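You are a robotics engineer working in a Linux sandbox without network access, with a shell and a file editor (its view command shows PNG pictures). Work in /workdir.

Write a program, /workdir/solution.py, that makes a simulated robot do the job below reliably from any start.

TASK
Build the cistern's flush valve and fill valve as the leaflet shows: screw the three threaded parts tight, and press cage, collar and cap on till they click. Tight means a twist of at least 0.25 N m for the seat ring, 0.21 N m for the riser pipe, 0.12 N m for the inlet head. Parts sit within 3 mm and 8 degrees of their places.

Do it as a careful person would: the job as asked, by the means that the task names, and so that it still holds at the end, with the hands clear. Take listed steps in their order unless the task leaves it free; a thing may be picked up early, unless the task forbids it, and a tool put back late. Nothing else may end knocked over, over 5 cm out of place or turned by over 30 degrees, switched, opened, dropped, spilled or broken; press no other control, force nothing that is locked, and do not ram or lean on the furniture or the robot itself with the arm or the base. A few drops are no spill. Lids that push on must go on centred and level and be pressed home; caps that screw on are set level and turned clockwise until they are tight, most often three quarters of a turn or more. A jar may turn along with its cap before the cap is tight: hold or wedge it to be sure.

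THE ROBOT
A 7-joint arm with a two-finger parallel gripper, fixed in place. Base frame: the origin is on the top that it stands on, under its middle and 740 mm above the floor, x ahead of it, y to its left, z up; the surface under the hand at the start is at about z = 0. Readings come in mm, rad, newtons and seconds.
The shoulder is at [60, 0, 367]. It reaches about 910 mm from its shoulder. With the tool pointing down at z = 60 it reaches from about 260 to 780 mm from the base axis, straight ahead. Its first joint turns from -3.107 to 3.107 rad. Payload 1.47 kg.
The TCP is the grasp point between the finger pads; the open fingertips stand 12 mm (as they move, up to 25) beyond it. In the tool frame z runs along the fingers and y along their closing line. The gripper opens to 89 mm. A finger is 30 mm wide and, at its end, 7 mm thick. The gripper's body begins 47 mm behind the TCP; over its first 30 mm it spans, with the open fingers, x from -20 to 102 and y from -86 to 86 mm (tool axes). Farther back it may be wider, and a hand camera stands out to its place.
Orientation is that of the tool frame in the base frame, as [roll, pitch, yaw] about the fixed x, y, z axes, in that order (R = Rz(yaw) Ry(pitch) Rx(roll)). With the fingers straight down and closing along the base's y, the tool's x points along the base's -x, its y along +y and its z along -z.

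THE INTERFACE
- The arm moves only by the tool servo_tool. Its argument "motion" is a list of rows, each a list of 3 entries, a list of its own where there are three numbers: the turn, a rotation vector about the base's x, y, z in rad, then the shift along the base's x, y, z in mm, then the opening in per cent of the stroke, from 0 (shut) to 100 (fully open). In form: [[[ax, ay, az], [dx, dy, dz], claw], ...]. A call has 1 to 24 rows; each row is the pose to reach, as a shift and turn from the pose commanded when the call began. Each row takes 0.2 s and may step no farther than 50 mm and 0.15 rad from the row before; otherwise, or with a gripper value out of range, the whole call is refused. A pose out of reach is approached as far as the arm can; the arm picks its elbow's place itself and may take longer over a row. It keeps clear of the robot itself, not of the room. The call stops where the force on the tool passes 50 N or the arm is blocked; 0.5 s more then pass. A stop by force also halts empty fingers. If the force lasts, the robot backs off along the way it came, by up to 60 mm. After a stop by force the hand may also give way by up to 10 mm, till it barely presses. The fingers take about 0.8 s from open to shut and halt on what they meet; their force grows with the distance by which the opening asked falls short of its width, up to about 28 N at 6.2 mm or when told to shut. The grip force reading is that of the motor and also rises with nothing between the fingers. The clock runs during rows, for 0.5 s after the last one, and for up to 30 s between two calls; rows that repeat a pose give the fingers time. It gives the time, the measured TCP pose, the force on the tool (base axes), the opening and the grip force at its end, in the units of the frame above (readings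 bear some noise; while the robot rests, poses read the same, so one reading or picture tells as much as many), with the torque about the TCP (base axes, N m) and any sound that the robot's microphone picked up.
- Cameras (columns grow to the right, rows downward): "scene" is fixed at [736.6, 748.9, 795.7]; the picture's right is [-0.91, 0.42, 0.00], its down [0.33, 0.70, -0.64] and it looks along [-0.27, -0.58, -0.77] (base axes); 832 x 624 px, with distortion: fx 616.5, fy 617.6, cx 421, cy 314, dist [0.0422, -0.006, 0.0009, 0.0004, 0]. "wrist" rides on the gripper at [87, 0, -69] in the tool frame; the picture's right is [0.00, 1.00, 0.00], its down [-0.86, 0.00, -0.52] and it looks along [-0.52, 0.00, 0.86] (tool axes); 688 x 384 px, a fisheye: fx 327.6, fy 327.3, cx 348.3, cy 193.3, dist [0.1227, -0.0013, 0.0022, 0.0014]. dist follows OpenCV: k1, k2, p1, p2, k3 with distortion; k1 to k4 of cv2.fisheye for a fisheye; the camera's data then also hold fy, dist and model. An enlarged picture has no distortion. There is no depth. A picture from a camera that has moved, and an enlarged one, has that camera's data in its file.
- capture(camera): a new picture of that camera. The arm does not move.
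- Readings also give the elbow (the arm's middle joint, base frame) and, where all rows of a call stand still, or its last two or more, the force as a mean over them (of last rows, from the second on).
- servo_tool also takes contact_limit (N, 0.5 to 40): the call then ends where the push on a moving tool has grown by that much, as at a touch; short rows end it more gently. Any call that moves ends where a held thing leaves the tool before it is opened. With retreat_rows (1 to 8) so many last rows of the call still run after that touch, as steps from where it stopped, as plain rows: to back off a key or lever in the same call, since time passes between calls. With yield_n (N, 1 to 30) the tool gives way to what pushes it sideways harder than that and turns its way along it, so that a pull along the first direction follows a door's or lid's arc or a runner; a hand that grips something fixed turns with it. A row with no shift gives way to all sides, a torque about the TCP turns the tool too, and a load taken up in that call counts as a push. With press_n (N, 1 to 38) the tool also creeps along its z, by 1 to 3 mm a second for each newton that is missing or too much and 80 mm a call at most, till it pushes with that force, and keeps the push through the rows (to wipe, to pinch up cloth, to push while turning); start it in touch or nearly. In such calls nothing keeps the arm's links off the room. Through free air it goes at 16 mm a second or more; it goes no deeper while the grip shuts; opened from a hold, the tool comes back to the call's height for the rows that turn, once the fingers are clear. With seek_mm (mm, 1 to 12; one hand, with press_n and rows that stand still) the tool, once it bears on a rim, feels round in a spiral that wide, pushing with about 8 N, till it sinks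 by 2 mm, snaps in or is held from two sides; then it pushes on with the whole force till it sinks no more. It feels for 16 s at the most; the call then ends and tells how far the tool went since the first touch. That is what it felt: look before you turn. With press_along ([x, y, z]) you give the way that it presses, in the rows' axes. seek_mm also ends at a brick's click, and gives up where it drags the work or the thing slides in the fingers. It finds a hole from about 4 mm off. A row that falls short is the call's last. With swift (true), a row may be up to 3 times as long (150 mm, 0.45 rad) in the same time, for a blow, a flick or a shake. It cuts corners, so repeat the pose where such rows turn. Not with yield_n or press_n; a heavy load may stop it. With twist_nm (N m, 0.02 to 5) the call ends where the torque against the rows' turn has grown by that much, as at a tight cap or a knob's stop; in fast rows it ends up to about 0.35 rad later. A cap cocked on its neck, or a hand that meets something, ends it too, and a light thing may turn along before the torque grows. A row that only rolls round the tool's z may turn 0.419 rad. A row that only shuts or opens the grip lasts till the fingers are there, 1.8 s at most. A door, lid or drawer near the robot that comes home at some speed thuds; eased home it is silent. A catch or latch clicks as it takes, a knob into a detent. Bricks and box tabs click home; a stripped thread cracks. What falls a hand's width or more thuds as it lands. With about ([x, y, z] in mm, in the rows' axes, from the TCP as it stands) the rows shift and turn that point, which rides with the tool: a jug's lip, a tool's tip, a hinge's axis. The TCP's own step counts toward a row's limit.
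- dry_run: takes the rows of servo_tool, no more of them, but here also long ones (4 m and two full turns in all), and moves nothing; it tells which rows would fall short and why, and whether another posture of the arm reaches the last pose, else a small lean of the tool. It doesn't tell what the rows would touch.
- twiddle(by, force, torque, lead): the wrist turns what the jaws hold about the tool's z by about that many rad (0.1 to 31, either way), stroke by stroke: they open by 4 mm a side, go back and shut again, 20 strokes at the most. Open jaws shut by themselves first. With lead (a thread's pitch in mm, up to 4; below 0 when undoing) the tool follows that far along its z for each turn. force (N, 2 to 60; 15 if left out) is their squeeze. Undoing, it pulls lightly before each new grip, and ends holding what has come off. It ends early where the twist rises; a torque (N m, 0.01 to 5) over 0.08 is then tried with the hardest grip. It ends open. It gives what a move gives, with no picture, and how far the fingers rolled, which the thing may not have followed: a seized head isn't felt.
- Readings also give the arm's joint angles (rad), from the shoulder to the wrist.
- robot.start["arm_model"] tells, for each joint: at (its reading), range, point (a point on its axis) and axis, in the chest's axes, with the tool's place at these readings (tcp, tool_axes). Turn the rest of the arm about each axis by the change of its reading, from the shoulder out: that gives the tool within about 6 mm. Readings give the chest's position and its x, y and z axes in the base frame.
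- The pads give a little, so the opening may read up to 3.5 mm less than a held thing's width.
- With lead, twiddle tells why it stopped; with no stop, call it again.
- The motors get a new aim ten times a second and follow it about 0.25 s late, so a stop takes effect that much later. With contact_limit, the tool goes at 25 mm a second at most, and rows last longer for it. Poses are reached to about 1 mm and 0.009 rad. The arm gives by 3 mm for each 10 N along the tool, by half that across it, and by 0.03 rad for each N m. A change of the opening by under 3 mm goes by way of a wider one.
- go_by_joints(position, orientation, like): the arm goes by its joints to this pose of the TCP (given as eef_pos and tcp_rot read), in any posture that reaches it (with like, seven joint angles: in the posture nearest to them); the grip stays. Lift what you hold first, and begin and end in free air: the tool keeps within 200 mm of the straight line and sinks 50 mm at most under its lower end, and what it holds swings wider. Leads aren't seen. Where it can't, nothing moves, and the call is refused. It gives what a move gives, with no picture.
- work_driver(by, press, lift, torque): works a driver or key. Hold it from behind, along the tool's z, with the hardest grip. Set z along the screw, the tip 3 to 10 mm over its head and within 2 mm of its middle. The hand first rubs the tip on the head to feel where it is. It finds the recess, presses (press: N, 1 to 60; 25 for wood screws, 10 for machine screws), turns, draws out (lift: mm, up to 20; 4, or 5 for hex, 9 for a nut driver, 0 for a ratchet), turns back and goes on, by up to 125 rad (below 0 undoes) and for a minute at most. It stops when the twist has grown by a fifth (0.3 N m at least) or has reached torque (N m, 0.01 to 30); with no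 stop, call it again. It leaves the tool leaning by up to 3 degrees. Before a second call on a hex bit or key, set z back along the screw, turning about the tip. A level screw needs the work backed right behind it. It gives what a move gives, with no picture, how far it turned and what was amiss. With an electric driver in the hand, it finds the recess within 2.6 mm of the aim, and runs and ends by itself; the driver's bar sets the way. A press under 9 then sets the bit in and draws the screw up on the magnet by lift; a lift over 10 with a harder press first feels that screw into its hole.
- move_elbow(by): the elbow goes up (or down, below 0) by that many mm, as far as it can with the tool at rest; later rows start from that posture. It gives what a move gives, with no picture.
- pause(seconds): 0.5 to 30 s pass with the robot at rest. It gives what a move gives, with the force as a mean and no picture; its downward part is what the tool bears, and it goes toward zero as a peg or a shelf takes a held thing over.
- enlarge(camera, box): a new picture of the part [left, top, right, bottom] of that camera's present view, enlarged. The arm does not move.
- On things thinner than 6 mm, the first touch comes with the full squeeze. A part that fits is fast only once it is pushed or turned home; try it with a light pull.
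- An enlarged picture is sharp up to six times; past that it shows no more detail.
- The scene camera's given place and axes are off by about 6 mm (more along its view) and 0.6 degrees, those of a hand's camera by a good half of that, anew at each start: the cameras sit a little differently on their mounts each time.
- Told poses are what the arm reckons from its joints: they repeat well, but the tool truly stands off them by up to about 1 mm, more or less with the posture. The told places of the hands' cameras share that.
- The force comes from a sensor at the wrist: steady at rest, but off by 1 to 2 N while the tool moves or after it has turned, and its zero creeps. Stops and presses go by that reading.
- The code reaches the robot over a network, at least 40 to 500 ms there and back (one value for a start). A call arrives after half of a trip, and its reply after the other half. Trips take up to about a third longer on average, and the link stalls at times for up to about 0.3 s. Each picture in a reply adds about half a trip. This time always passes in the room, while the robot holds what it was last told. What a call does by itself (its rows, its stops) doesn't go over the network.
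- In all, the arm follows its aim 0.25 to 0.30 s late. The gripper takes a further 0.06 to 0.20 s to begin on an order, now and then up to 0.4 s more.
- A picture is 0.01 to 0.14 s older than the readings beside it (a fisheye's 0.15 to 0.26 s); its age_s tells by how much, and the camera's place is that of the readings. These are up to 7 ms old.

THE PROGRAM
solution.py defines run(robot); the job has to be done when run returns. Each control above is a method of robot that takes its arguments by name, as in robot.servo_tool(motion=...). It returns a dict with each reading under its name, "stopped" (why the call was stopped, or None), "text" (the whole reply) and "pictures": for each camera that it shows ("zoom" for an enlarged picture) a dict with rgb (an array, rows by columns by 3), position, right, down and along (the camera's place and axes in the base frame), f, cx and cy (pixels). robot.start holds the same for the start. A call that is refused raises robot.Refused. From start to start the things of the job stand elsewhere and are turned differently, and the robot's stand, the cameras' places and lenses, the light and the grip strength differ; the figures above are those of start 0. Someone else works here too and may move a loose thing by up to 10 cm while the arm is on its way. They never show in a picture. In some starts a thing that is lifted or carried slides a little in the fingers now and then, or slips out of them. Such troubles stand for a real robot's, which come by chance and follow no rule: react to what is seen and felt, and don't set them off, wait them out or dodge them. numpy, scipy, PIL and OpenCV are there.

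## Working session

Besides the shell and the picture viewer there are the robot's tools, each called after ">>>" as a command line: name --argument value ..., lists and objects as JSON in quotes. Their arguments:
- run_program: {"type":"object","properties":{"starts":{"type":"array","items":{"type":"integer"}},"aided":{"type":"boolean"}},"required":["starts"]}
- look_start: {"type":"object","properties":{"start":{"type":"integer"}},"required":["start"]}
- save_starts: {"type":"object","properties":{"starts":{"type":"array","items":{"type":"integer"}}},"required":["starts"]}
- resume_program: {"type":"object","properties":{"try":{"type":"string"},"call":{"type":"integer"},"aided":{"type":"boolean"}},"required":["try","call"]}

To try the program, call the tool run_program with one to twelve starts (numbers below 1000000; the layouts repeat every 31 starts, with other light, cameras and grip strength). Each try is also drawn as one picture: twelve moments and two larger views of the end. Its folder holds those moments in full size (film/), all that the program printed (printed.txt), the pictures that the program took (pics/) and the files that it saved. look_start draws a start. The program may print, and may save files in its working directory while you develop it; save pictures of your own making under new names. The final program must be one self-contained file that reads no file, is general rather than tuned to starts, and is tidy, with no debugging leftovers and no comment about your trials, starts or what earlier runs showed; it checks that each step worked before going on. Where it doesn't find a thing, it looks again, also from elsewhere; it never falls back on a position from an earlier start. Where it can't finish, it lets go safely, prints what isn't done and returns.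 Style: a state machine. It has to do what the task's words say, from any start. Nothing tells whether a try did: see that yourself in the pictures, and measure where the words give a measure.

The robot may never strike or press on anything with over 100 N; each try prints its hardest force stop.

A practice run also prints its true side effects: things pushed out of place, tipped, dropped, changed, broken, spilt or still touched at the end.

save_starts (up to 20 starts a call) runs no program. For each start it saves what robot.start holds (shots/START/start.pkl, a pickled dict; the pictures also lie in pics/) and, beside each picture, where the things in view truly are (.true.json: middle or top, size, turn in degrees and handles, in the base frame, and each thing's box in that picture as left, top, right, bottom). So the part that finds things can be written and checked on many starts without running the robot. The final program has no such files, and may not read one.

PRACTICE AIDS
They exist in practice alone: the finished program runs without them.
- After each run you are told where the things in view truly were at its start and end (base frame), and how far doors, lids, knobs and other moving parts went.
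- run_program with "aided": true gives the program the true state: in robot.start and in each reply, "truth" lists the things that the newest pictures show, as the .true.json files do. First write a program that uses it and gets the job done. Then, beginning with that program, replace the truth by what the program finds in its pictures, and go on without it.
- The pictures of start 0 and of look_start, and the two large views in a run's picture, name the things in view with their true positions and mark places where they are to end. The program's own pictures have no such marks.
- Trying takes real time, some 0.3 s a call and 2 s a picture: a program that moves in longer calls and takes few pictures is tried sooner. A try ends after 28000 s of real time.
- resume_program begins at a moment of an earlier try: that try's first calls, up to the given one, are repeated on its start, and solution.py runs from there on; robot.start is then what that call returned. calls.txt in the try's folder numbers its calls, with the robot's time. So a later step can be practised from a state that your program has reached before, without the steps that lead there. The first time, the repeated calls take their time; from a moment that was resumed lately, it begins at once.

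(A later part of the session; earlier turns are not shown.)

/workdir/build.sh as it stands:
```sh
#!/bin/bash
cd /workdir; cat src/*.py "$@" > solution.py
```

```bash
cd /workdir; ls; wc -l src/*.py solution.py; cat dev/hstop.py; cat dev/resume.py | head -50
```

```text
__pycache__
build.sh
dev
pics
runs
shots
solution.py
src
start0
v
    66 src/00_head.py
   202 src/10_parts.py
   271 src/20_vision.py
    26 src/25_panels.py
   273 src/30_arm.py
    94 src/40_room.py
    65 src/50_eyes.py
    43 src/60_steps.py
   184 src/65_grips.py
   135 src/70_bench.py
   322 src/75_lookout.py
   553 src/80_job.py
  2329 solution.py
  4563 total


def hook(job):
    del job.steps[1:]
import base64, zlib
RESUME = pickle.loads(zlib.decompress(base64.b64decode(b'eJztWnlYE2caTwjh1K7rXWUrKlKq4oWLopYZjVZtBFSOeodJMskkDEnITDisKNLKYeNVRuuJWqq2rrZu1aIVHRQ5vHVRH28tuHjgim29eqzsnGESIQQf3Kd/dJ48c7zfzPv+3nPe75tkuK98HCRitogQsVUaLZs67gPCKlYTubOJIKs4mbBK9EYlkUUgYpqCSKxSDIdNGEWxilGCuQkkrO40kbD6mHUYbPY36UwwdQP1kC/SxuqjQS0Y4o/BECok6lDUX4MaIbyB2NaYDJspWoo/blEKOLTRGVAY96cewWFzA9mXZezAxIe9GYEhtYCotejUsL8K0grYeqt1kAkxQ9rEBtpfbBBURhSFBNK8aI4UBxNDghm6xOqjglCd0gzhsJoh5HB0L8xiTobTHKhSXKdFcOY8lyN54JBZCzM0X8q2CESZDmmbRfDDyTpMh2OMA3JoB9A34ZQ4wuoxdpxs4thx3J1yNw7pOKv75IkyOU8W28jSiKjYyJiX6IhISIGzWbmeGhhXIbBQMBKOdHZ4OBwJ4igSnkI50YLTDtBCWAKMO4oL552ZAmEI70zhsDcVJ7i/WWfQOo4BL6Nso4F0KKxWaM06JiQRbyYge1MBOZ4iEenUlRRHaGZIulUaw5xRRAq4L6KkQtgjUadWozDNq7PBkmhKG6BQGc3wgEQLiusgsxlKI6xtFGZYZTRguNmiwok8wipl7iSsngY1e0seIRctImRiJZFNTCWC5GK5ZBGB5FilajyNcif1iJtmOJGbw45KrOJRRGRk5Pv11Mbs5CKcUObKuh4U+z+9kK0BV/lF7poXFg2yidkfJKhhCqw7lKrDKKhINrKYFohYheIIioGo0e0RwDHwTLJQ0YqnUTzGA/fz7oXn3aOMasmmWJuMGEzbyH0yfULbzYsi6XCd0eBU4sNx+8pGFWjA6bi+qLJbNNi+7Fj0xasyHrKX2UgFa5NM6LCh2UyA5CjeM6EWWBP2pduMHSfIOrOue+8n18nM6pi53SZWkNvKrxWNDq8jlSqfTy/mfA88ksrxu1/fIHkVo9JnegR1ekByYqUpVCHCnQLPKSny0JWi4Khua5Y9k40Bd++sGLs5wMwBp20iTdGpcYSOuSDadkYTbGACSSIfTjtDZWQlLLJ6YFQRoEpFHoGssPc0svJlP8u8Ji+/O2PV5skgFbBT6TrqjaGQAccUOsZK5TQT5WBhuMxrJFxkYjH/vIfZYlBYTDQyEQMdSUfm01GeQZ0sFIQ78jHFfyl1XEsdN1DHzx0DAdlCPbKVfuRLZ8b7fUYE+CxAC/beFuzVackUcNUbxV3D/HmvI7ucO9tc3PHFlcBLpM+LnDthNfeB3XuehHW/cYk8ELC7w9cHqwD5/duWkNgfgJSVQ2NvyauBUy/II8TjGoB3tmZ10o0EeQ3nbGSfM6SamflB5UNR8AuiZqf7/IjigblP+/gGmhrcjBxmHYyUUMfB1LGU8cFxmdfM9O0Hp8yL5d2EnGUGKmViEU+50uoWv8NZ7yGn15OmMdazkPQSsUj0J5Y/sfyJ5f+JpcmCU1QBKMgcDRivHpP6Q1A0+Jyu2PX9+NK49tVf35zOw6uXUr+WVOtbcMKPiq1UW7Ek6e3cl97RzVVrtMe2iI/1tUBGp4K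yX/adIO8ntdemPL5O5g3D8gfEVJCHqgK2L323jhykCpnxI9Hcq9l5td7bdqBXhwoUnHPnXloNMAZM/wSMXyd8Kdt5cLiwWpetr/rItyjOrlpfsvMnLOwcJZA5UTirkUA65toVe9aU1idcXZIErpdme545ryo+1uHck5CLahftWV4Qtj/m+l3gcI9nOdsCbgMLvvHpdTNZSV6R/mfWYur6xLRfF1Hj5NNte5LjczCy9MUvH/mkYuTZhW6nlQeUQFFVRWVVfR1pswnbCVP4qT4VUlMtCsb2zV7cFMJdhUIpzOl43if8CAKjalZrW4ADzQW4KC2k7dWH10jR77W7p92sBYpWPE7e9O4klwKc1+Ucp8shO13YAL91WuL5aV1cg2ruKN1p0aeR/KSLxq1g2zNGLzBkDb2t5adZ1FTNrG6YulA8MAMzcWODgY0Ak1FIsU18IJyyIyaYpPEjUiVsUCF2U2HUSHfLNgo9IWqXZW9QfTs3pq44ten6penRuoeJoPumgT0LH2Fc49+m9YrGiBjwjNrC25TG2cERZx8XcE7v1ja37wUjeLcfsK7XbLyYlRXaajirQ5hNiPNNR5wjXMD5xqidoRmrUBAdkFxZKzcVP2KKcP9Ww3m3fHvi2bo1Qpx+jjijXMD50zSg9FK5Bdxy+GJS5M8Y6MXI6vs67dnDEafaBZw9IxNGPuuzANxfolw3aPU81u8ZQ14nzl6OONNcwPndoHU7CspN4Pr2UVG3ymazeQSOf504+zjiXOoCTjjVryxINhccKQYnLM7M4PLI/3Xi7OeIs8AFnH7DDu3p9eZcMDYufchRPw2Hs0+r4aztugj2uL6jAecc+5fRnOYArvCuqIysmAZWBPdOm3Q8hQVYPLW1APLEBoBKe4DNtoMgnDcjIQ8CH0/YEJb8lK/swkqkP8o6ohF5tndSotFi4FYYbW8aqwe70EY4OvaWC47tFpqTcic7CWyzFao6sPg91m7xY1vNsZemT8+ws1u4Vcqs+72E9qkLaGWSWV125yaBY2b27nzFQ128mn7ZX249tNfj19l7WWvvZe0rmVM02jUvUwJQe3loSw3SUnlJ9vKSXk2/91sWxd4ohOEKDIYNwjimU9yJ5E6WQJHbBQ14wxve27WjziHBbSkp0S8Wc20t6y4nLNsPRBaeWzsPdBtKzos/pudSsp2QJeqcw50Pj/aw5M8AC8PenTh4SmJxxssckpxzOFm6Y0hgzgKw64rUsOLOuENZyLItdzfN4drIXgtLP8PB6Jna1PcXWljDgDE2DrzV3ZUQ26KmW6VjUKMqgVn/durtuBMXvUtykkC1Nv+j2dLpnLcHCJah4SaWoW2THFF+gMH3URSQKa0X1dfX2ZbuuGuSH288Ox2zlJqoQKiGsIpxgmm85RjTt/+d7f0H8NEGN8wZpDikRFm19QaJSNSszqEjkOdH9mFgteLi2gESR531KRQPKsjmSmg5+gXUQZ9B7Rg0EUVutMyIr8TM4bHYDol7CoSiLQDimW+VD4rMA7skT3rvxLFpLQJyTWpDwF0JgHiiMKRhKzDzmcRVQEdX15QPy1kIni1cZWr3bQwLKCPeHpCzWAi867Zk0q5i8sGJZfK+x68Dl7uG5s6WPCB/6zD3Svvv68iv+nUBb8d9Qx7Eum83pB60xYTn24lR3Uc/AD6cHID/y/cGFwsOOssvMaGQz+x9eIVd1S2m13PwsNvHYOf+GzXrIz7gkkjRct04XWzYed34cdfivHHdhjD7dF43/sujtwnWKpRMRrfQozNLozyuZeHg3iG75VvMXOkQ+bmudbuCiC4RMRuBs5sPhvf9vc6mHXcN8ONN6St2qvUHjL5+zN6zpR6t32relKLHQe+vT3cMbZ/G6Tb0j6JbW0Yrdt+xpbo17rc/jG6evMdeRbfC6v4oWICDUOFnmR0rk/5oujXqN7sFRU8VlAibIUy4PuTB9O12JCmmgg3Mi6kRbTxYYwyKG/vf2VEB98gPX7zjDofsJKeIPdVvKSTF5TKf1JScSeSBRfWnuygswMSw0urA7CmArWuQIPucc55VGv0Pz271wO2JMwd9UfgcOPNz5pe1kVXkQ983h2ZU1oTPz8pf7FUTR85es/PadqmKdOwmvJQQChlUsFAn/Sh3pvVrtgl/BDgemwfOc3jw0/1r333e8KTxuH5Y3JOHgCNADxTCudU7e3g2Z/KeaPi+7Vyyht5ClcVr6UlHbHbxqZPU5p/T0KpRTjXb/tbhZK1n9BnNhTt3gQ1/3XLwcJfbtgAV8HFXG1Oag7Pjk6uIyHiZnLghI/BI1k2ySNq+I1B2lxTCgVAj8/cJZ3xS527pL/O7CfQd8emJBROqgbLEoRmF4G0hH7GGW13NDRaurrqpUjn63MmMBjZ6GkfHNtnRNTw9N0z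Ix12tw5oympRFGTRHXuH57rotwK/z9UV4XipJYyXTI4BgmV9tVegIoBEjShONahjlosEMqXX8345ow2hhBbs6Ph5Yu/FQcsWeMH412Kyl/+UkaKZMbFcHSrK4/7fw6e7SNwJm/WU3BjLRcnJWMXNdPdfFbwQBe0cmlJw5T36uVFjKxjwkB10PCV7wbDLwhTEutIS6vjLmrOzYmfOA9vhupd+5WQAU/M/uEcp48uQW7dMe344gtZmFm38TfiOAG7LslROBzbwUkEmE/WmsSgdMLU4EsANUUtnvHlnyJGjWsiPVJOvLvmQLE0HivbiH6uEtsrp89YFVy/8NbM+cQuXELaCliYC/Rzz1UJwn294KXr7p+WUgPjnqrc76WgEc/SquwI0H8bTGM8FylHbzqZcyAXnH7n5bJuC48H5nmeDOwvSf/7fh2rE6EqDBrp4USw40FIiLpEqg/Pt9SzwexQFNZICnRochcBrcaAqcHRx4L/X8C07L/fZ1UhKRwc4jdrm9UgYwkW/F2XBJ4rqVXYiLGTC8yrIs83g1sGBj8K7oPvfIsvDOv+3KnA7ULa9bOYW6nv9klyrreDXZM78jGrAxluQyADjFZYC+0QyAswW7bGLA/wAxg+Ny')))
```

>>> resume_program --try "043_start192" --call 307

```text
start 192: the program ran to its end; ended at 570 s after 95 calls; force stops 0; side effects: none; picture: runs/046_start192/film.png
truly, at the start (base frame, mm): outlet gasket middle [457.0, 214.0, 4.0], turned -33.0 degrees; flush seal middle [238.0, 319.0, 4.0], turned 141.0 degrees; overflow tube middle [182.0, -201.0, 75.0], turned -171.0 degrees; flush float middle [349.0, 319.0, 13.0], turned -49.0 degrees; inlet washer middle [106.0, -234.0, 4.0], turned 61.0 degrees; fill float middle [253.0, -325.0, 22.0], turned 86.0 degrees; inlet filter middle [227.0, -261.0, 15.0], turned -68.0 degrees; diaphragm middle [420.0, -528.0, 8.0], turned -1.0 degrees; seat ring middle [504.0, 321.0, 14.0], turned 157.0 degrees; guide cage middle [268.0, 118.0, 47.0], turned -94.0 degrees; overflow collar middle [180.0, 77.0, 14.0], turned 180.0 degrees; riser pipe middle [328.0, -343.0, 81.0], turned -95.0 degrees; inlet head middle [498.0, -457.0, 19.0], turned 106.0 degrees; head cap middle [416.0, -177.0, 11.0], turned 6.0 degrees; leaflet middle [581.0, -88.0, 133.0], turned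 -98.0 degrees; peg block middle [328.0, -343.0, 20.0], turned -95.0 degrees
truly, at the end (base frame, mm): outlet gasket middle [281.0, -45.0, 34.0], turned -73.0 degrees; flush seal middle [238.0, 319.0, 4.0], turned 141.0 degrees; overflow tube middle [99.0, -380.0, 75.0], turned 164.0 degrees; flush float middle [349.0, 319.0, 13.0], turned -49.0 degrees; inlet washer middle [280.0, -160.0, 34.0], turned 101.0 degrees; fill float middle [253.0, -325.0, 22.0], turned 86.0 degrees; inlet filter middle [227.0, -261.0, 15.0], turned -68.0 degrees; diaphragm middle [420.0, -528.0, 8.0], turned -1.0 degrees; seat ring middle [280.0, -45.0, 52.0], turned 172.0 degrees; guide cage middle [268.0, 119.0, 47.0], turned -94.0 degrees; overflow collar middle [140.0, 320.0, 14.0], turned -92.0 degrees; riser pipe middle [280.0, -160.0, 105.0], turned -19.0 degrees; inlet head middle [498.0, -457.0, 19.0], turned 106.0 degrees; head cap middle [416.0, -177.0, 11.0], turned 6.0 degrees; leaflet middle [581.0, -88.0, 133.0], turned -98.0 degrees
570 Both valves are built.
```

```bash
cd /workdir; ls runs/046_start192 | head -30; grep -n -i "flange\|snug\|tight" runs/046_start192/trace.txt | head -40; tail -40 runs/046_start192/trace.txt | cut -c1-220
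```

```text
calls.txt
film
film.png
log.txt
n001.jpg
pics
printed.txt
solution.py
states.pkl
trace.txt
10: 495.9 tighten eef_pos: [280.4, -160.0, 160.8] | ft_force: [0.5, 0.5, 0.2] | wrist_torque: [-0.02, 0.01, -0.12] | opening: 19.6 | grasp_force: 20.4 | stopped in row 3: the torque grew by the amount asked 
11: 496.7 snug (0.00, 0.00, 0.20) 0.21 
12: 497.6 snug (0.40, -0.50, 0.10) 0.20 
13: 498.5 snug (-0.80, -0.20, 0.50) 0.18 
14: 499.4 snug (-0.50, -0.20, 0.20) 0.21 
15: 500.3 snug (0.60, -0.40, -0.20) 0.20 
16: 501.1 snug (-0.30, 0.10, 0.10) 0.15 
17: 502.0 snug (0.70, -0.30, 0.20) 0.14 
18: 502.8 snug (-0.10, 0.00, 0.00) 0.17 
19: 503.7 snug (0.50, -0.50, -0.20) 0.15 
20: 504.6 snug (0.30, -0.70, 0.00) 0.13 
21: 505.5 snug (0.90, -0.60, -0.20) 0.15 
22: 506.3 snug (0.30, 0.10, -0.30) 0.17 
23: 507.2 snug (-0.20, -0.10, 0.20) 0.17 
24: 508.1 snug (0.30, -0.70, -0.30) 0.19 
25: 508.9 snug (0.30, -0.60, 0.10) 0.20 
26: 509.8 snug (0.30, -0.20, 0.00) 0.18 
27: 510.7 snug (0.40, -0.40, -0.20) 0.18 
28: 511.6 snug (0.30, -1.00, -0.30) 0.16 
29: 512.5 snug (0.50, -0.60, 0.00) 0.16 
30: 513.4 snug (0.60, -0.40, 0.00) 0.17 
31: 514.2 snug (0.30, 0.00, 0.00) 0.15 
32: 515.1 snug (0.70, -0.70, -0.80) 0.16 
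33: 516.0 snug (-0.10, -0.30, 0.00) 0.19 
34: 516.8 snug (0.30, -0.50, -0.50) 0.20 
35: 517.7 snug (0.30, 0.50, -0.20) 0.17 
36: 518.6 snug (-1.20, 1.10, 0.30) 0.21 
37: 519.5 snug (0.40, -1.20, -0.80) 0.17 
38: 520.3 snug (0.10, 0.20, -0.20) 0.18 
39: 521.2 snug (-0.20, -0.40, -0.80) 0.15 
40: 522.0 snug (0.30, -1.40, -0.70) 0.15 
41: 522.9 snug (0.50, -1.00, -0.60) 0.15 
42: 522.9 flange [36 60 60 60 60 60 60 60 60 60 60 60 59 45 42 42] 0.52 
43: 538.3 on flange eef_pos: [283.7, -159.9, 114.3] | ft_force: [0.2, 1.3, 0.4] | mean force: [0.24, 0.91, 0.49] | wrist_torque: [-0.03, 0.02, -0.16] | opening: 30.0 | grasp_force: 20.6 
44: 539.2 snug (-0.60, 0.90, 0.40) 0.19 
45: 540.0 snug (-0.50, 1.30, 0.20) 0.19 
46: 540.9 snug (-1.00, 2.10, 0.90) 0.17 
47: 541.8 snug (0.20, 0.30, 0.10) 0.23 
48: 542.7 snug (0.10, 0.60, 0.10) 0.27 
49: 543.5 snug (0.10, 0.70, 0.20) 0.29 
 515.1 snug (0.70, -0.70, -0.80) 0.16 
 516.0 snug (-0.10, -0.30, 0.00) 0.19 
 516.8 snug (0.30, -0.50, -0.50) 0.20 
 517.7 snug (0.30, 0.50, -0.20) 0.17 
 518.6 snug (-1.20, 1.10, 0.30) 0.21 
 519.5 snug (0.40, -1.20, -0.80) 0.17 
 520.3 snug (0.10, 0.20, -0.20) 0.18 
 521.2 snug (-0.20, -0.40, -0.80) 0.15 
 522.0 snug (0.30, -1.40, -0.70) 0.15 
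 522.9 snug (0.50, -1.00, -0.60) 0.15 
 522.9 flange [36 60 60 60 60 60 60 60 60 60 60 60 59 45 42 42] 0.52 
 538.3 on flange eef_pos: [283.7, -159.9, 114.3] | ft_force: [0.2, 1.3, 0.4] | mean force: [0.24, 0.91, 0.49] | wrist_torque: [-0.03, 0.02, -0.16] | opening: 30.0 | grasp_force: 20.6 
 539.2 snug (-0.60, 0.90, 0.40) 0.19 
 540.0 snug (-0.50, 1.30, 0.20) 0.19 
 540.9 snug (-1.00, 2.10, 0.90) 0.17 
 541.8 snug (0.20, 0.30, 0.10) 0.23 
 542.7 snug (0.10, 0.60, 0.10) 0.27 
 543.5 snug (0.10, 0.70, 0.20) 0.29 
 544.4 snug (0.10, 0.20, -0.20) 0.34 
 545.3 snug (0.50, 0.70, 0.00) 0.32 
 546.2 snug (-0.10, 0.90, 0.30) 0.28 
 547.1 snug (-1.10, 0.90, 0.60) 0.24 
 548.0 snug (-1.90, 2.10, 0.80) 0.25 
 548.9 snug (-1.30, 2.40, 0.50) 0.27 
 549.8 snug (-1.50, 2.70, 0.30) 0.25 
 550.6 snug (-1.10, 2.10, 0.40) 0.24 
 551.5 snug (0.00, 0.80, -0.10) 0.14 
 552.4 snug (0.00, 0.40, 0.30) 0.24 
 553.3 snug (0.70, 0.20, -0.30) 0.29 
 554.2 snug (0.70, 0.10, -0.40) 0.33 
 555.1 snug (0.90, -0.10, -0.20) 0.39 
 555.9 snug (0.70, -0.50, -0.30) 0.41 
 556.8 snug (0.70, 0.50, 0.20) 0.30 
 557.7 snug (0.20, 1.10, -0.20) 0.25 
 563.6 ===== CHECK riser pipe riser pipe call 398 real 555 cpu 1
 564.8 mounted [0.650 0.009 -0.421] [-0.010 0.006 1.000] 0.65 0.52  <n001>
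The riser pipe is in place.
 564.8 ===== DECIDE () riser pipe call 400 real 560 cpu 3
 564.8 ===== FINISH () riser pipe call 400 real 560 cpu 3
Both valves are built.
```

```bash
cd /workdir; grep -n "def " src/80_job.py; sed -n '/def screw/,/def click/p' src/80_job.py
```

```text
32:    def __init__(self, robot):
43:    def step(self):
46:    def run(self, state=State.DECIDE):
63:    def after_setback(self, state):
70:    def find_base(self):
80:    def survey(self):
86:    def search(self):
94:    def decide(self):
109:    def lost_part(self):
113:    def awkward_part(self):
122:    def plan_grip(self, earlier=None):
124:        def bias(grip):
136:    def pick(self):
160:    def take(self, grip):
177:    def make_room(self):
195:    def set_down(self):
221:    def on_valve(self, step, z):
224:    def roll_gaps(self, step, pose_at, width):
230:    def roomy_yaw(self, step, pose_at, width, wish):
235:    def carrying(self, foot, yaw):
241:    def mount(self):
266:    def lower(self, mouth, yaw, start):
291:    def clear_valve(self, step):
298:    def round_part(self, yaw):
304:    def stroke_ends(self):
314:    def regrip(self, roll):
330:    def advance_thread(self, angle):
336:    def start_thread(self):
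348:    def screw(self):
369:    def tighten(self, least):
380:    def snug(self, angle, pivot):
391:    def snug_by_flange(self):
396:        def round_flange(yaw):
418:    def take_off(self):
442:    def click_steps(self):
446:    def all_clicked(self):
449:    def press(self):
458:    def press_on(self, step, extra):
465:        def touching(yaw):
477:    def look_at_newest(self):
494:    def is_home(self, seen, proud=2.0):
498:    def is_done(self, seen):
504:    def check(self):
526:    def recover(self):
541:    def give_up(self):
546:    def finish(self):
552:def run(robot):
    def screw(self):
        """Turns the part stroke by stroke till the twist rises, and then tight."""
        arm, step = self.arm, self.step
        if arm.held:
            self.start_thread()
        least, most = self.stroke_ends()
        turned = 0.0
        while not self.tight and turned < 1.3 * THREAD_LENGTH / THREAD_LEAD:
            self.regrip(most)
            sink = min((most - least) * THREAD_LEAD, self.bench.mounted[step.part].foot[2] - step.rest)
            resists = arm.spin(most - least, 0.3, sink, twist_nm=RUNNING_TWIST)
            note("stroke", most - arm.roll, short(arm))
            turned += max(most - arm.roll, 1.0)
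            self.advance_thread(most - arm.roll)
            if resists:
                self.regrip(min(most, max(arm.roll, least + 1.8)))
                self.tight = self.tighten(least)
        arm.open_to(step.width + 12)
        self.clear_valve(step)
        return State.CHECK

    def tighten(self, least):
        """Turns on slowly, and tells whether the twist that was then felt is enough."""
        arm, step = self.arm, self.step
        missing = 1.05 * step.twist - arm.twist_about(arm.aim.position)
        arm.spin(min(0.6, (arm.roll - least) / 2), 0.05, twist_nm=max(missing, 0.05))
        note("tighten", short(arm))
        twist = self.snug(min(arm.roll - least, 1.1), arm.aim.position)
        if step.part is RISER and RUNNING_TWIST < twist < 1.35 * step.twist:
            twist = max(twist, self.snug_by_flange())
        return twist > step.twist

    def snug(self, angle, pivot):
        """Turns in small steps till the part is firm, or the fingers have slipped by the angle; returns the most twist."""
        arm, most = self.arm, 0.0
        for _ in range(int(angle / 0.035)):
            arm.move(arm.aim.turned(turn(-0.035 * UP), pivot))
            most = max(most, arm.twist_about(pivot))
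            note("snug", arm.reply["ft_force"], arm.twist_about(pivot))
            if most > self.step.firm:
                break
        return most

    def snug_by_flange(self):
        """A weak grip slips early on the riser's thin pipe, so the hand leans past it and turns it by its flange."""
        arm, step = self.arm, self.step
        flange = self.on_valve(step, FLANGE_Z)

        def round_flange(yaw):
            rotation = facing(yaw, -0.55)
            return Pose(flange - rotation @ [8, 0, tip_depth(FLANGE_WIDTH) - 7], rotation)

        gaps = sliding_window_view(self.roll_gaps(step, round_flange, FLANGE_WIDTH + 12), 4).min(1)
        best = np.argmax(np.minimum(gaps, 25) - roll_cost(ROLLS[3:] - 0.4))
        note("flange", gaps.round(), ROLLS[3 + best])
        if gaps[best] < 8:
            return 0.0
        pose = round_flange(bearing(flange - SHOULDER) + ROLLS[3 + best])
        arm.open_to(FLANGE_WIDTH + 12)
        self.clear_valve(step)
        self.bench.travel(pose.shifted(105 * UP))
        twist = 0.0
        if not arm.feel([(pose, 4)], 4):
            arm.open_to(0)
            note("on flange", short(arm))
            twist = self.snug(0.8, flange)
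            arm.open_to(FLANGE_WIDTH + 12)
        self.clear_valve(step)
        return twist

    def take_off(self):
        """Takes a part off again that has jammed, so that it can be set on anew."""
        arm, step, bench = self.arm, self.step, self.bench
        least, most = self.stroke_ends()
        if step.twist:
            angle = (step.rest + THREAD_LENGTH + 1.5 - bench.mounted[step.part].foot[2]) / THREAD_LEAD
            for _ in range(int(max(angle, 0) / (most - least)) + 1):
                self.regrip(least)
                arm.spin(least - most, 0.3, (least - most) * THREAD_LEAD)
                self.advance_thread(least - most)
        self.regrip(np.clip(0, least, most))
        held = between_fingers(arm.pose, bench.mounted[step.part])
        clear = arm.aim.shifted((bench.top_of(step.stub) + 10 - bench.mounted[step.part].lowest) * UP)
        if arm.opening < step.width - 7 or arm.feel([(clear, 3)], 12):
            arm.open_to(step.width + 12)
            self.clear_valve(step)
            raise Setback(f"the {step.part.name} does not come off")
        arm.held, arm.held_width = held, arm.opening
        del bench.mounted[step.part]
        return State.SET_DOWN

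    # Pressing home and checking

    @property
    def click_steps(self):
```

```bash
cd /workdir; grep -n -A12 "def twist_about" src/30_arm.py; grep -n "wrist_torque" runs/046_start192/log.txt | sed -n '36,90p' | grep -o "clock: [0-9.]*\|wrist_torque: [^|]*\|opening: [0-9.]*" | paste - - - | head -60; tail -5 runs/046_start192/log.txt | cut -c1-400
```

```text
140:    def twist_about(self, point):
141-        """The torque against a clockwise turn round an upright axis."""
142-        lever = (self.pose.position - point) / 1000
143-        return self.reply["wrist_torque"][2] + np.cross(lever, self.reply["ft_force"])[2]
144-
145-    def ask(self, control, **arguments):
146-        """Calls the robot, and counts the parts that are heard to snap home or to pop off again."""
147-        reply = getattr(self.robot, control)(**arguments)
148-        self.heard.update({sound: str(reply.get("heard")).count(sound) for sound in ("snap", "pop")})
149-        return reply
150-
151-    def act(self, control, **arguments):
152-        """Calls a control that gives readings; returns why it ended early, or an empty text."""
clock: 503.7	wrist_torque: [0.0, 0.01, 0.15] 	opening: 20.0
clock: 504.6	wrist_torque: [0.04, 0.03, 0.13] 	opening: 19.6
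clock: 505.5	wrist_torque: [0.04, 0.03, 0.15] 	opening: 19.6
clock: 506.3	wrist_torque: [0.03, 0.01, 0.17] 	opening: 19.6
clock: 507.2	wrist_torque: [0.01, 0.02, 0.17] 	opening: 19.6
clock: 508.1	wrist_torque: [0.02, 0.03, 0.19] 	opening: 19.6
clock: 508.9	wrist_torque: [0.02, 0.04, 0.2] 	opening: 20.0
clock: 509.8	wrist_torque: [0.05, 0.04, 0.18] 	opening: 20.0
clock: 510.7	wrist_torque: [0.05, 0.03, 0.18] 	opening: 20.0
clock: 511.6	wrist_torque: [0.07, 0.05, 0.16] 	opening: 20.0
clock: 512.5	wrist_torque: [0.03, 0.09, 0.16] 	opening: 20.0
clock: 513.4	wrist_torque: [0.06, 0.06, 0.17] 	opening: 20.0
clock: 514.2	wrist_torque: [0.09, 0.05, 0.15] 	opening: 20.0
clock: 515.1	wrist_torque: [0.04, 0.06, 0.16] 	opening: 19.6
clock: 516.0	wrist_torque: [0.08, 0.04, 0.19] 	opening: 19.6
clock: 516.8	wrist_torque: [0.07, 0.12, 0.2] 	opening: 19.6
clock: 517.7	wrist_torque: [0.07, 0.07, 0.17] 	opening: 19.6
clock: 518.6	wrist_torque: [0.1, 0.1, 0.21] 	opening: 20.0
clock: 519.5	wrist_torque: [0.12, 0.08, 0.17] 	opening: 20.0
clock: 520.3	wrist_torque: [0.07, 0.06, 0.18] 	opening: 20.0
clock: 521.2	wrist_torque: [0.1, 0.12, 0.15] 	opening: 20.0
clock: 522.0	wrist_torque: [0.11, 0.09, 0.15] 	opening: 20.0
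clock: 522.9	wrist_torque: [0.11, 0.09, 0.15] 	opening: 20.0
clock: 524.2	wrist_torque: [0.09, 0.08, 0.0] 	opening: 41.6
clock: 526.1	wrist_torque: [0.09, 0.08, 0.0] 	opening: 41.6
clock: 530.3	wrist_torque: [0.07, -0.03, -0.03] 	opening: 41.6
clock: 535.7	wrist_torque: [-0.02, -0.02, 0.02] 	opening: 41.6
clock: 537.0	wrist_torque: [-0.01, -0.02, 0.01] 	opening: 41.6
clock: 538.3	wrist_torque: [-0.03, 0.02, -0.16] 	opening: 30.0
clock: 539.2	wrist_torque: [0.05, 0.02, 0.19] 	opening: 30.0
clock: 540.0	wrist_torque: [-0.01, 0.09, 0.19] 	opening: 29.6
clock: 540.9	wrist_torque: [0.15, 0.07, 0.16] 	opening: 29.6
clock: 541.8	wrist_torque: [0.04, -0.01, 0.23] 	opening: 29.6
clock: 542.7	wrist_torque: [0.03, 0.01, 0.27] 	opening: 29.2
clock: 543.5	wrist_torque: [0.03, 0.03, 0.29] 	opening: 29.6
clock: 544.4	wrist_torque: [0.05, 0.02, 0.34] 	opening: 29.6
clock: 545.3	wrist_torque: [0.01, 0.07, 0.32] 	opening: 29.6
clock: 546.2	wrist_torque: [0.05, 0.06, 0.28] 	opening: 29.6
clock: 547.1	wrist_torque: [0.06, 0.03, 0.24] 	opening: 30.0
clock: 548.0	wrist_torque: [0.1, 0.07, 0.25] 	opening: 30.0
clock: 548.9	wrist_torque: [0.05, 0.1, 0.27] 	opening: 30.0
clock: 549.8	wrist_torque: [0.08, 0.08, 0.25] 	opening: 30.0
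clock: 550.6	wrist_torque: [0.05, 0.11, 0.24] 	opening: 29.6
clock: 551.5	wrist_torque: [0.08, 0.04, 0.14] 	opening: 29.6
clock: 552.4	wrist_torque: [-0.01, 0.07, 0.24] 	opening: 29.6
clock: 553.3	wrist_torque: [0.07, 0.08, 0.29] 	opening: 29.2
clock: 554.2	wrist_torque: [0.04, 0.05, 0.33] 	opening: 29.6
clock: 555.1	wrist_torque: [0.03, 0.08, 0.39] 	opening: 29.6
clock: 555.9	wrist_torque: [0.04, 0.1, 0.41] 	opening: 29.6
clock: 556.8	wrist_torque: [0.08, 0.1, 0.3] 	opening: 29.6
clock: 557.7	wrist_torque: [0.08, 0.06, 0.25] 	opening: 30.0
clock: 559.0	wrist_torque: [0.07, 0.12, 0.02] 	opening: 42.8
clock: 561.6	wrist_torque: [0.06, 0.08, 0.01] 	opening: 42.8
clock: 562.7	wrist_torque: [0.05, 0.1, 0.02] 	opening: 31.6
clock: 563.6	wrist_torque: [0.05, 0.11, 0.02] 	opening: 31.6
398 servo_tool {'rows': 1, 'last': '([0.000 0.000 0.000], [0.000 0.000 0.539], 36.04)'} -> clock: 563.6 | eef_pos: [282.8, -162.3, 228.4] | tcp_rot: [3.14, 0.55, -0.874] | ft_force: [0.6, -0.2, -0.5] | wrist_torque: [0.05, 0.11, 0.02] | opening: 31.6 | grasp_force: 0.1 | joint angles: [-0.01, -0.065, -0.688, 2.396, 0.058, 1.337, 0.161] | elbow: [80.8, -34.1, 662.2] | joints allow a turn about the 
399 pause {'seconds': 0.5} -> clock: 564.8 | eef_pos: [282.8, -162.3, 228.4] | tcp_rot: [3.14, 0.55, -0.874] | ft_force: [0.6, -0.1, -0.5] | mean force: [0.55, -0.16, -0.47] | wrist_torque: [0.04, 0.11, 0.02] | opening: 31.6 | grasp_force: 0.0 | joint angles: [-0.01, -0.065, -0.688, 2.396, 0.058, 1.337, 0.161] | elbow: [80.8, -34.1, 662.2]
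400 enlarge {'camera': 'wrist', 'box': [281, 0, 406, 204]} -> 
401 dry_run {'rows': 14, 'last': '([-0.383 -0.395 0.199], [32.68 46.47 201.34], 36.04)'} -> every row is in reach
402 servo_tool {'rows': 14, 'last': '([-0.383 -0.395 0.199], [32.68 46.47 201.34], 36.04)'} -> clock: 570.1 | eef_pos: [315.3, -116.3, 429.9] | tcp_rot: [3.14, 0.003, -0.67] | ft_force: [1.0, -0.2, -0.4] | wrist_torque: [0.02, 0.16, -0.01] | opening: 31.6 | grasp_force: 0.0 | joint angles: [0.037, -0.723, -0.311, 2.325, -0.204, 1.52, 0.48] | elbow: [-95.1, -22.0, 620.0] | joints allow a turn about
```

View /workdir/runs/046_start192/film.png

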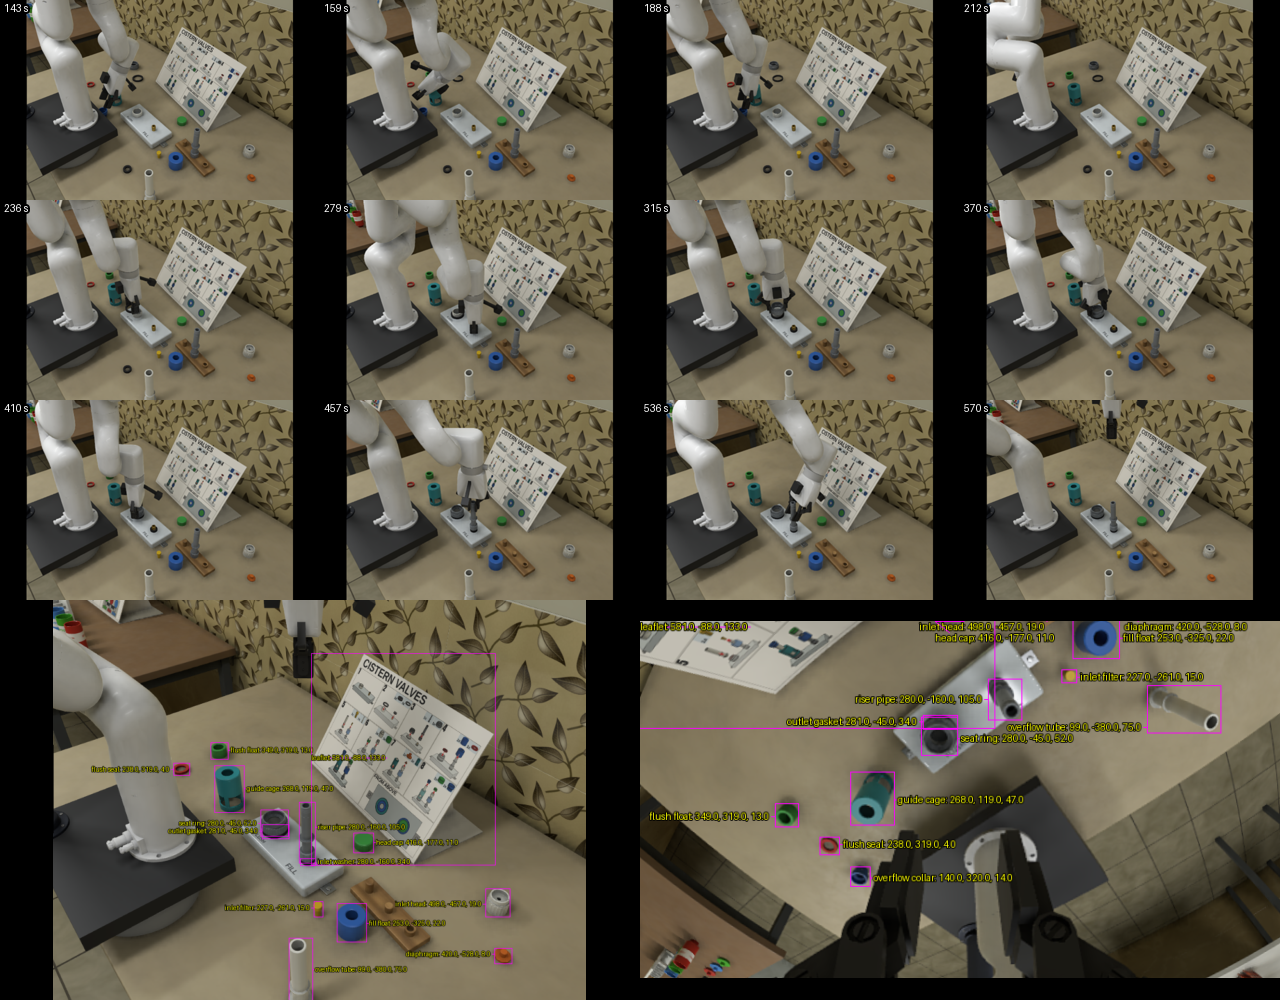

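```bash
cd /workdir; ./build.sh dev/devnote.py; python3 dev/smoke.py; wc -l solution.py; cat src/60_steps.py
```

```text
UNDEFINED hook in run
unused globals: ['os', 'run']
unused methods: []
smoke OK, reached enlarge
2323 solution.py
# ---------------------------------------------------------------------------------------- the leaflet

@dataclass(frozen=True)
class Step:
    part: Shape
    stub: Shape           # the stub of the valve to which the part belongs
    guide: Shape          # the part is lined up with the top of this one,
    sink: float           # has surely gone on or in when its foot is this far below that top,
    rest: float           # and ends with its foot at this height
    grasp: float          # the fingertips go down to this height on the part,
    width: float          # where it has this diameter
    straddle: float       # the opening with which the fingertips can press on its top
    twist: float = 0.0    # for a threaded part, the twist that counts as tight,
    firm: float = 0.0     # and the twist beyond which it is not turned
    click: float = 0.0    # for a part that clicks home, about the force that it takes


STEPS = [
    Step(GASKET, OUTLET, OUTLET, 10, 30, 1.3, 57, 45),
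    Step(WASHER, INLET, INLET, 10, 30, 1.3, 30, 20),
    Step(SEAT, OUTLET, OUTLET, 5.5, 38, 3, 55.6, 38, twist=0.25, firm=0.7),
    Step(RISER, INLET, INLET, 7, 38, 98, 20, 6, twist=0.21, firm=0.5),
    Step(SEAL, OUTLET, SEAT, 1.3, 56, 2.6, 40, 8),
    Step(FILL_FLOAT, INLET, RISER, 30, 94, 18, 51, 28),
    Step(TUBE, OUTLET, SEAL, 7, 53, 114, 25, 10),
    Step(FILTER, INLET, RISER, 10, 152, 19.5, 17, 2),
    Step(FLUSH_FLOAT, OUTLET, TUBE, 30, 103, 13, 40, 29),
    Step(HEAD, INLET, RISER, 6, 158, 6, 38, 20, twist=0.12, firm=0.45),
    Step(CAGE, OUTLET, TUBE, 141, 56, 78, 56, 44, click=4),
    Step(DIAPHRAGM, INLET, HEAD, 3.5, 186, 6.5, 12, 2),
    Step(COLLAR, OUTLET, TUBE, 6, 193, 13, 40, 26, click=4),
    Step(CAP, INLET, HEAD, 5, 186, 4, 41, 14, click=18),
]
STEP_OF = {step.part: step for step in STEPS}
STUB_OFFSETS = {OUTLET: -55.0, INLET: 60.0}
THREAD_LENGTH = 6.0
THREAD_LEAD = 2.0 / (2 * np.pi)
RUNNING_TWIST = 0.13
FLANGE_Z = 94.5
FLANGE_WIDTH = 30.0
ELBOW_ROOM = 135.0
```

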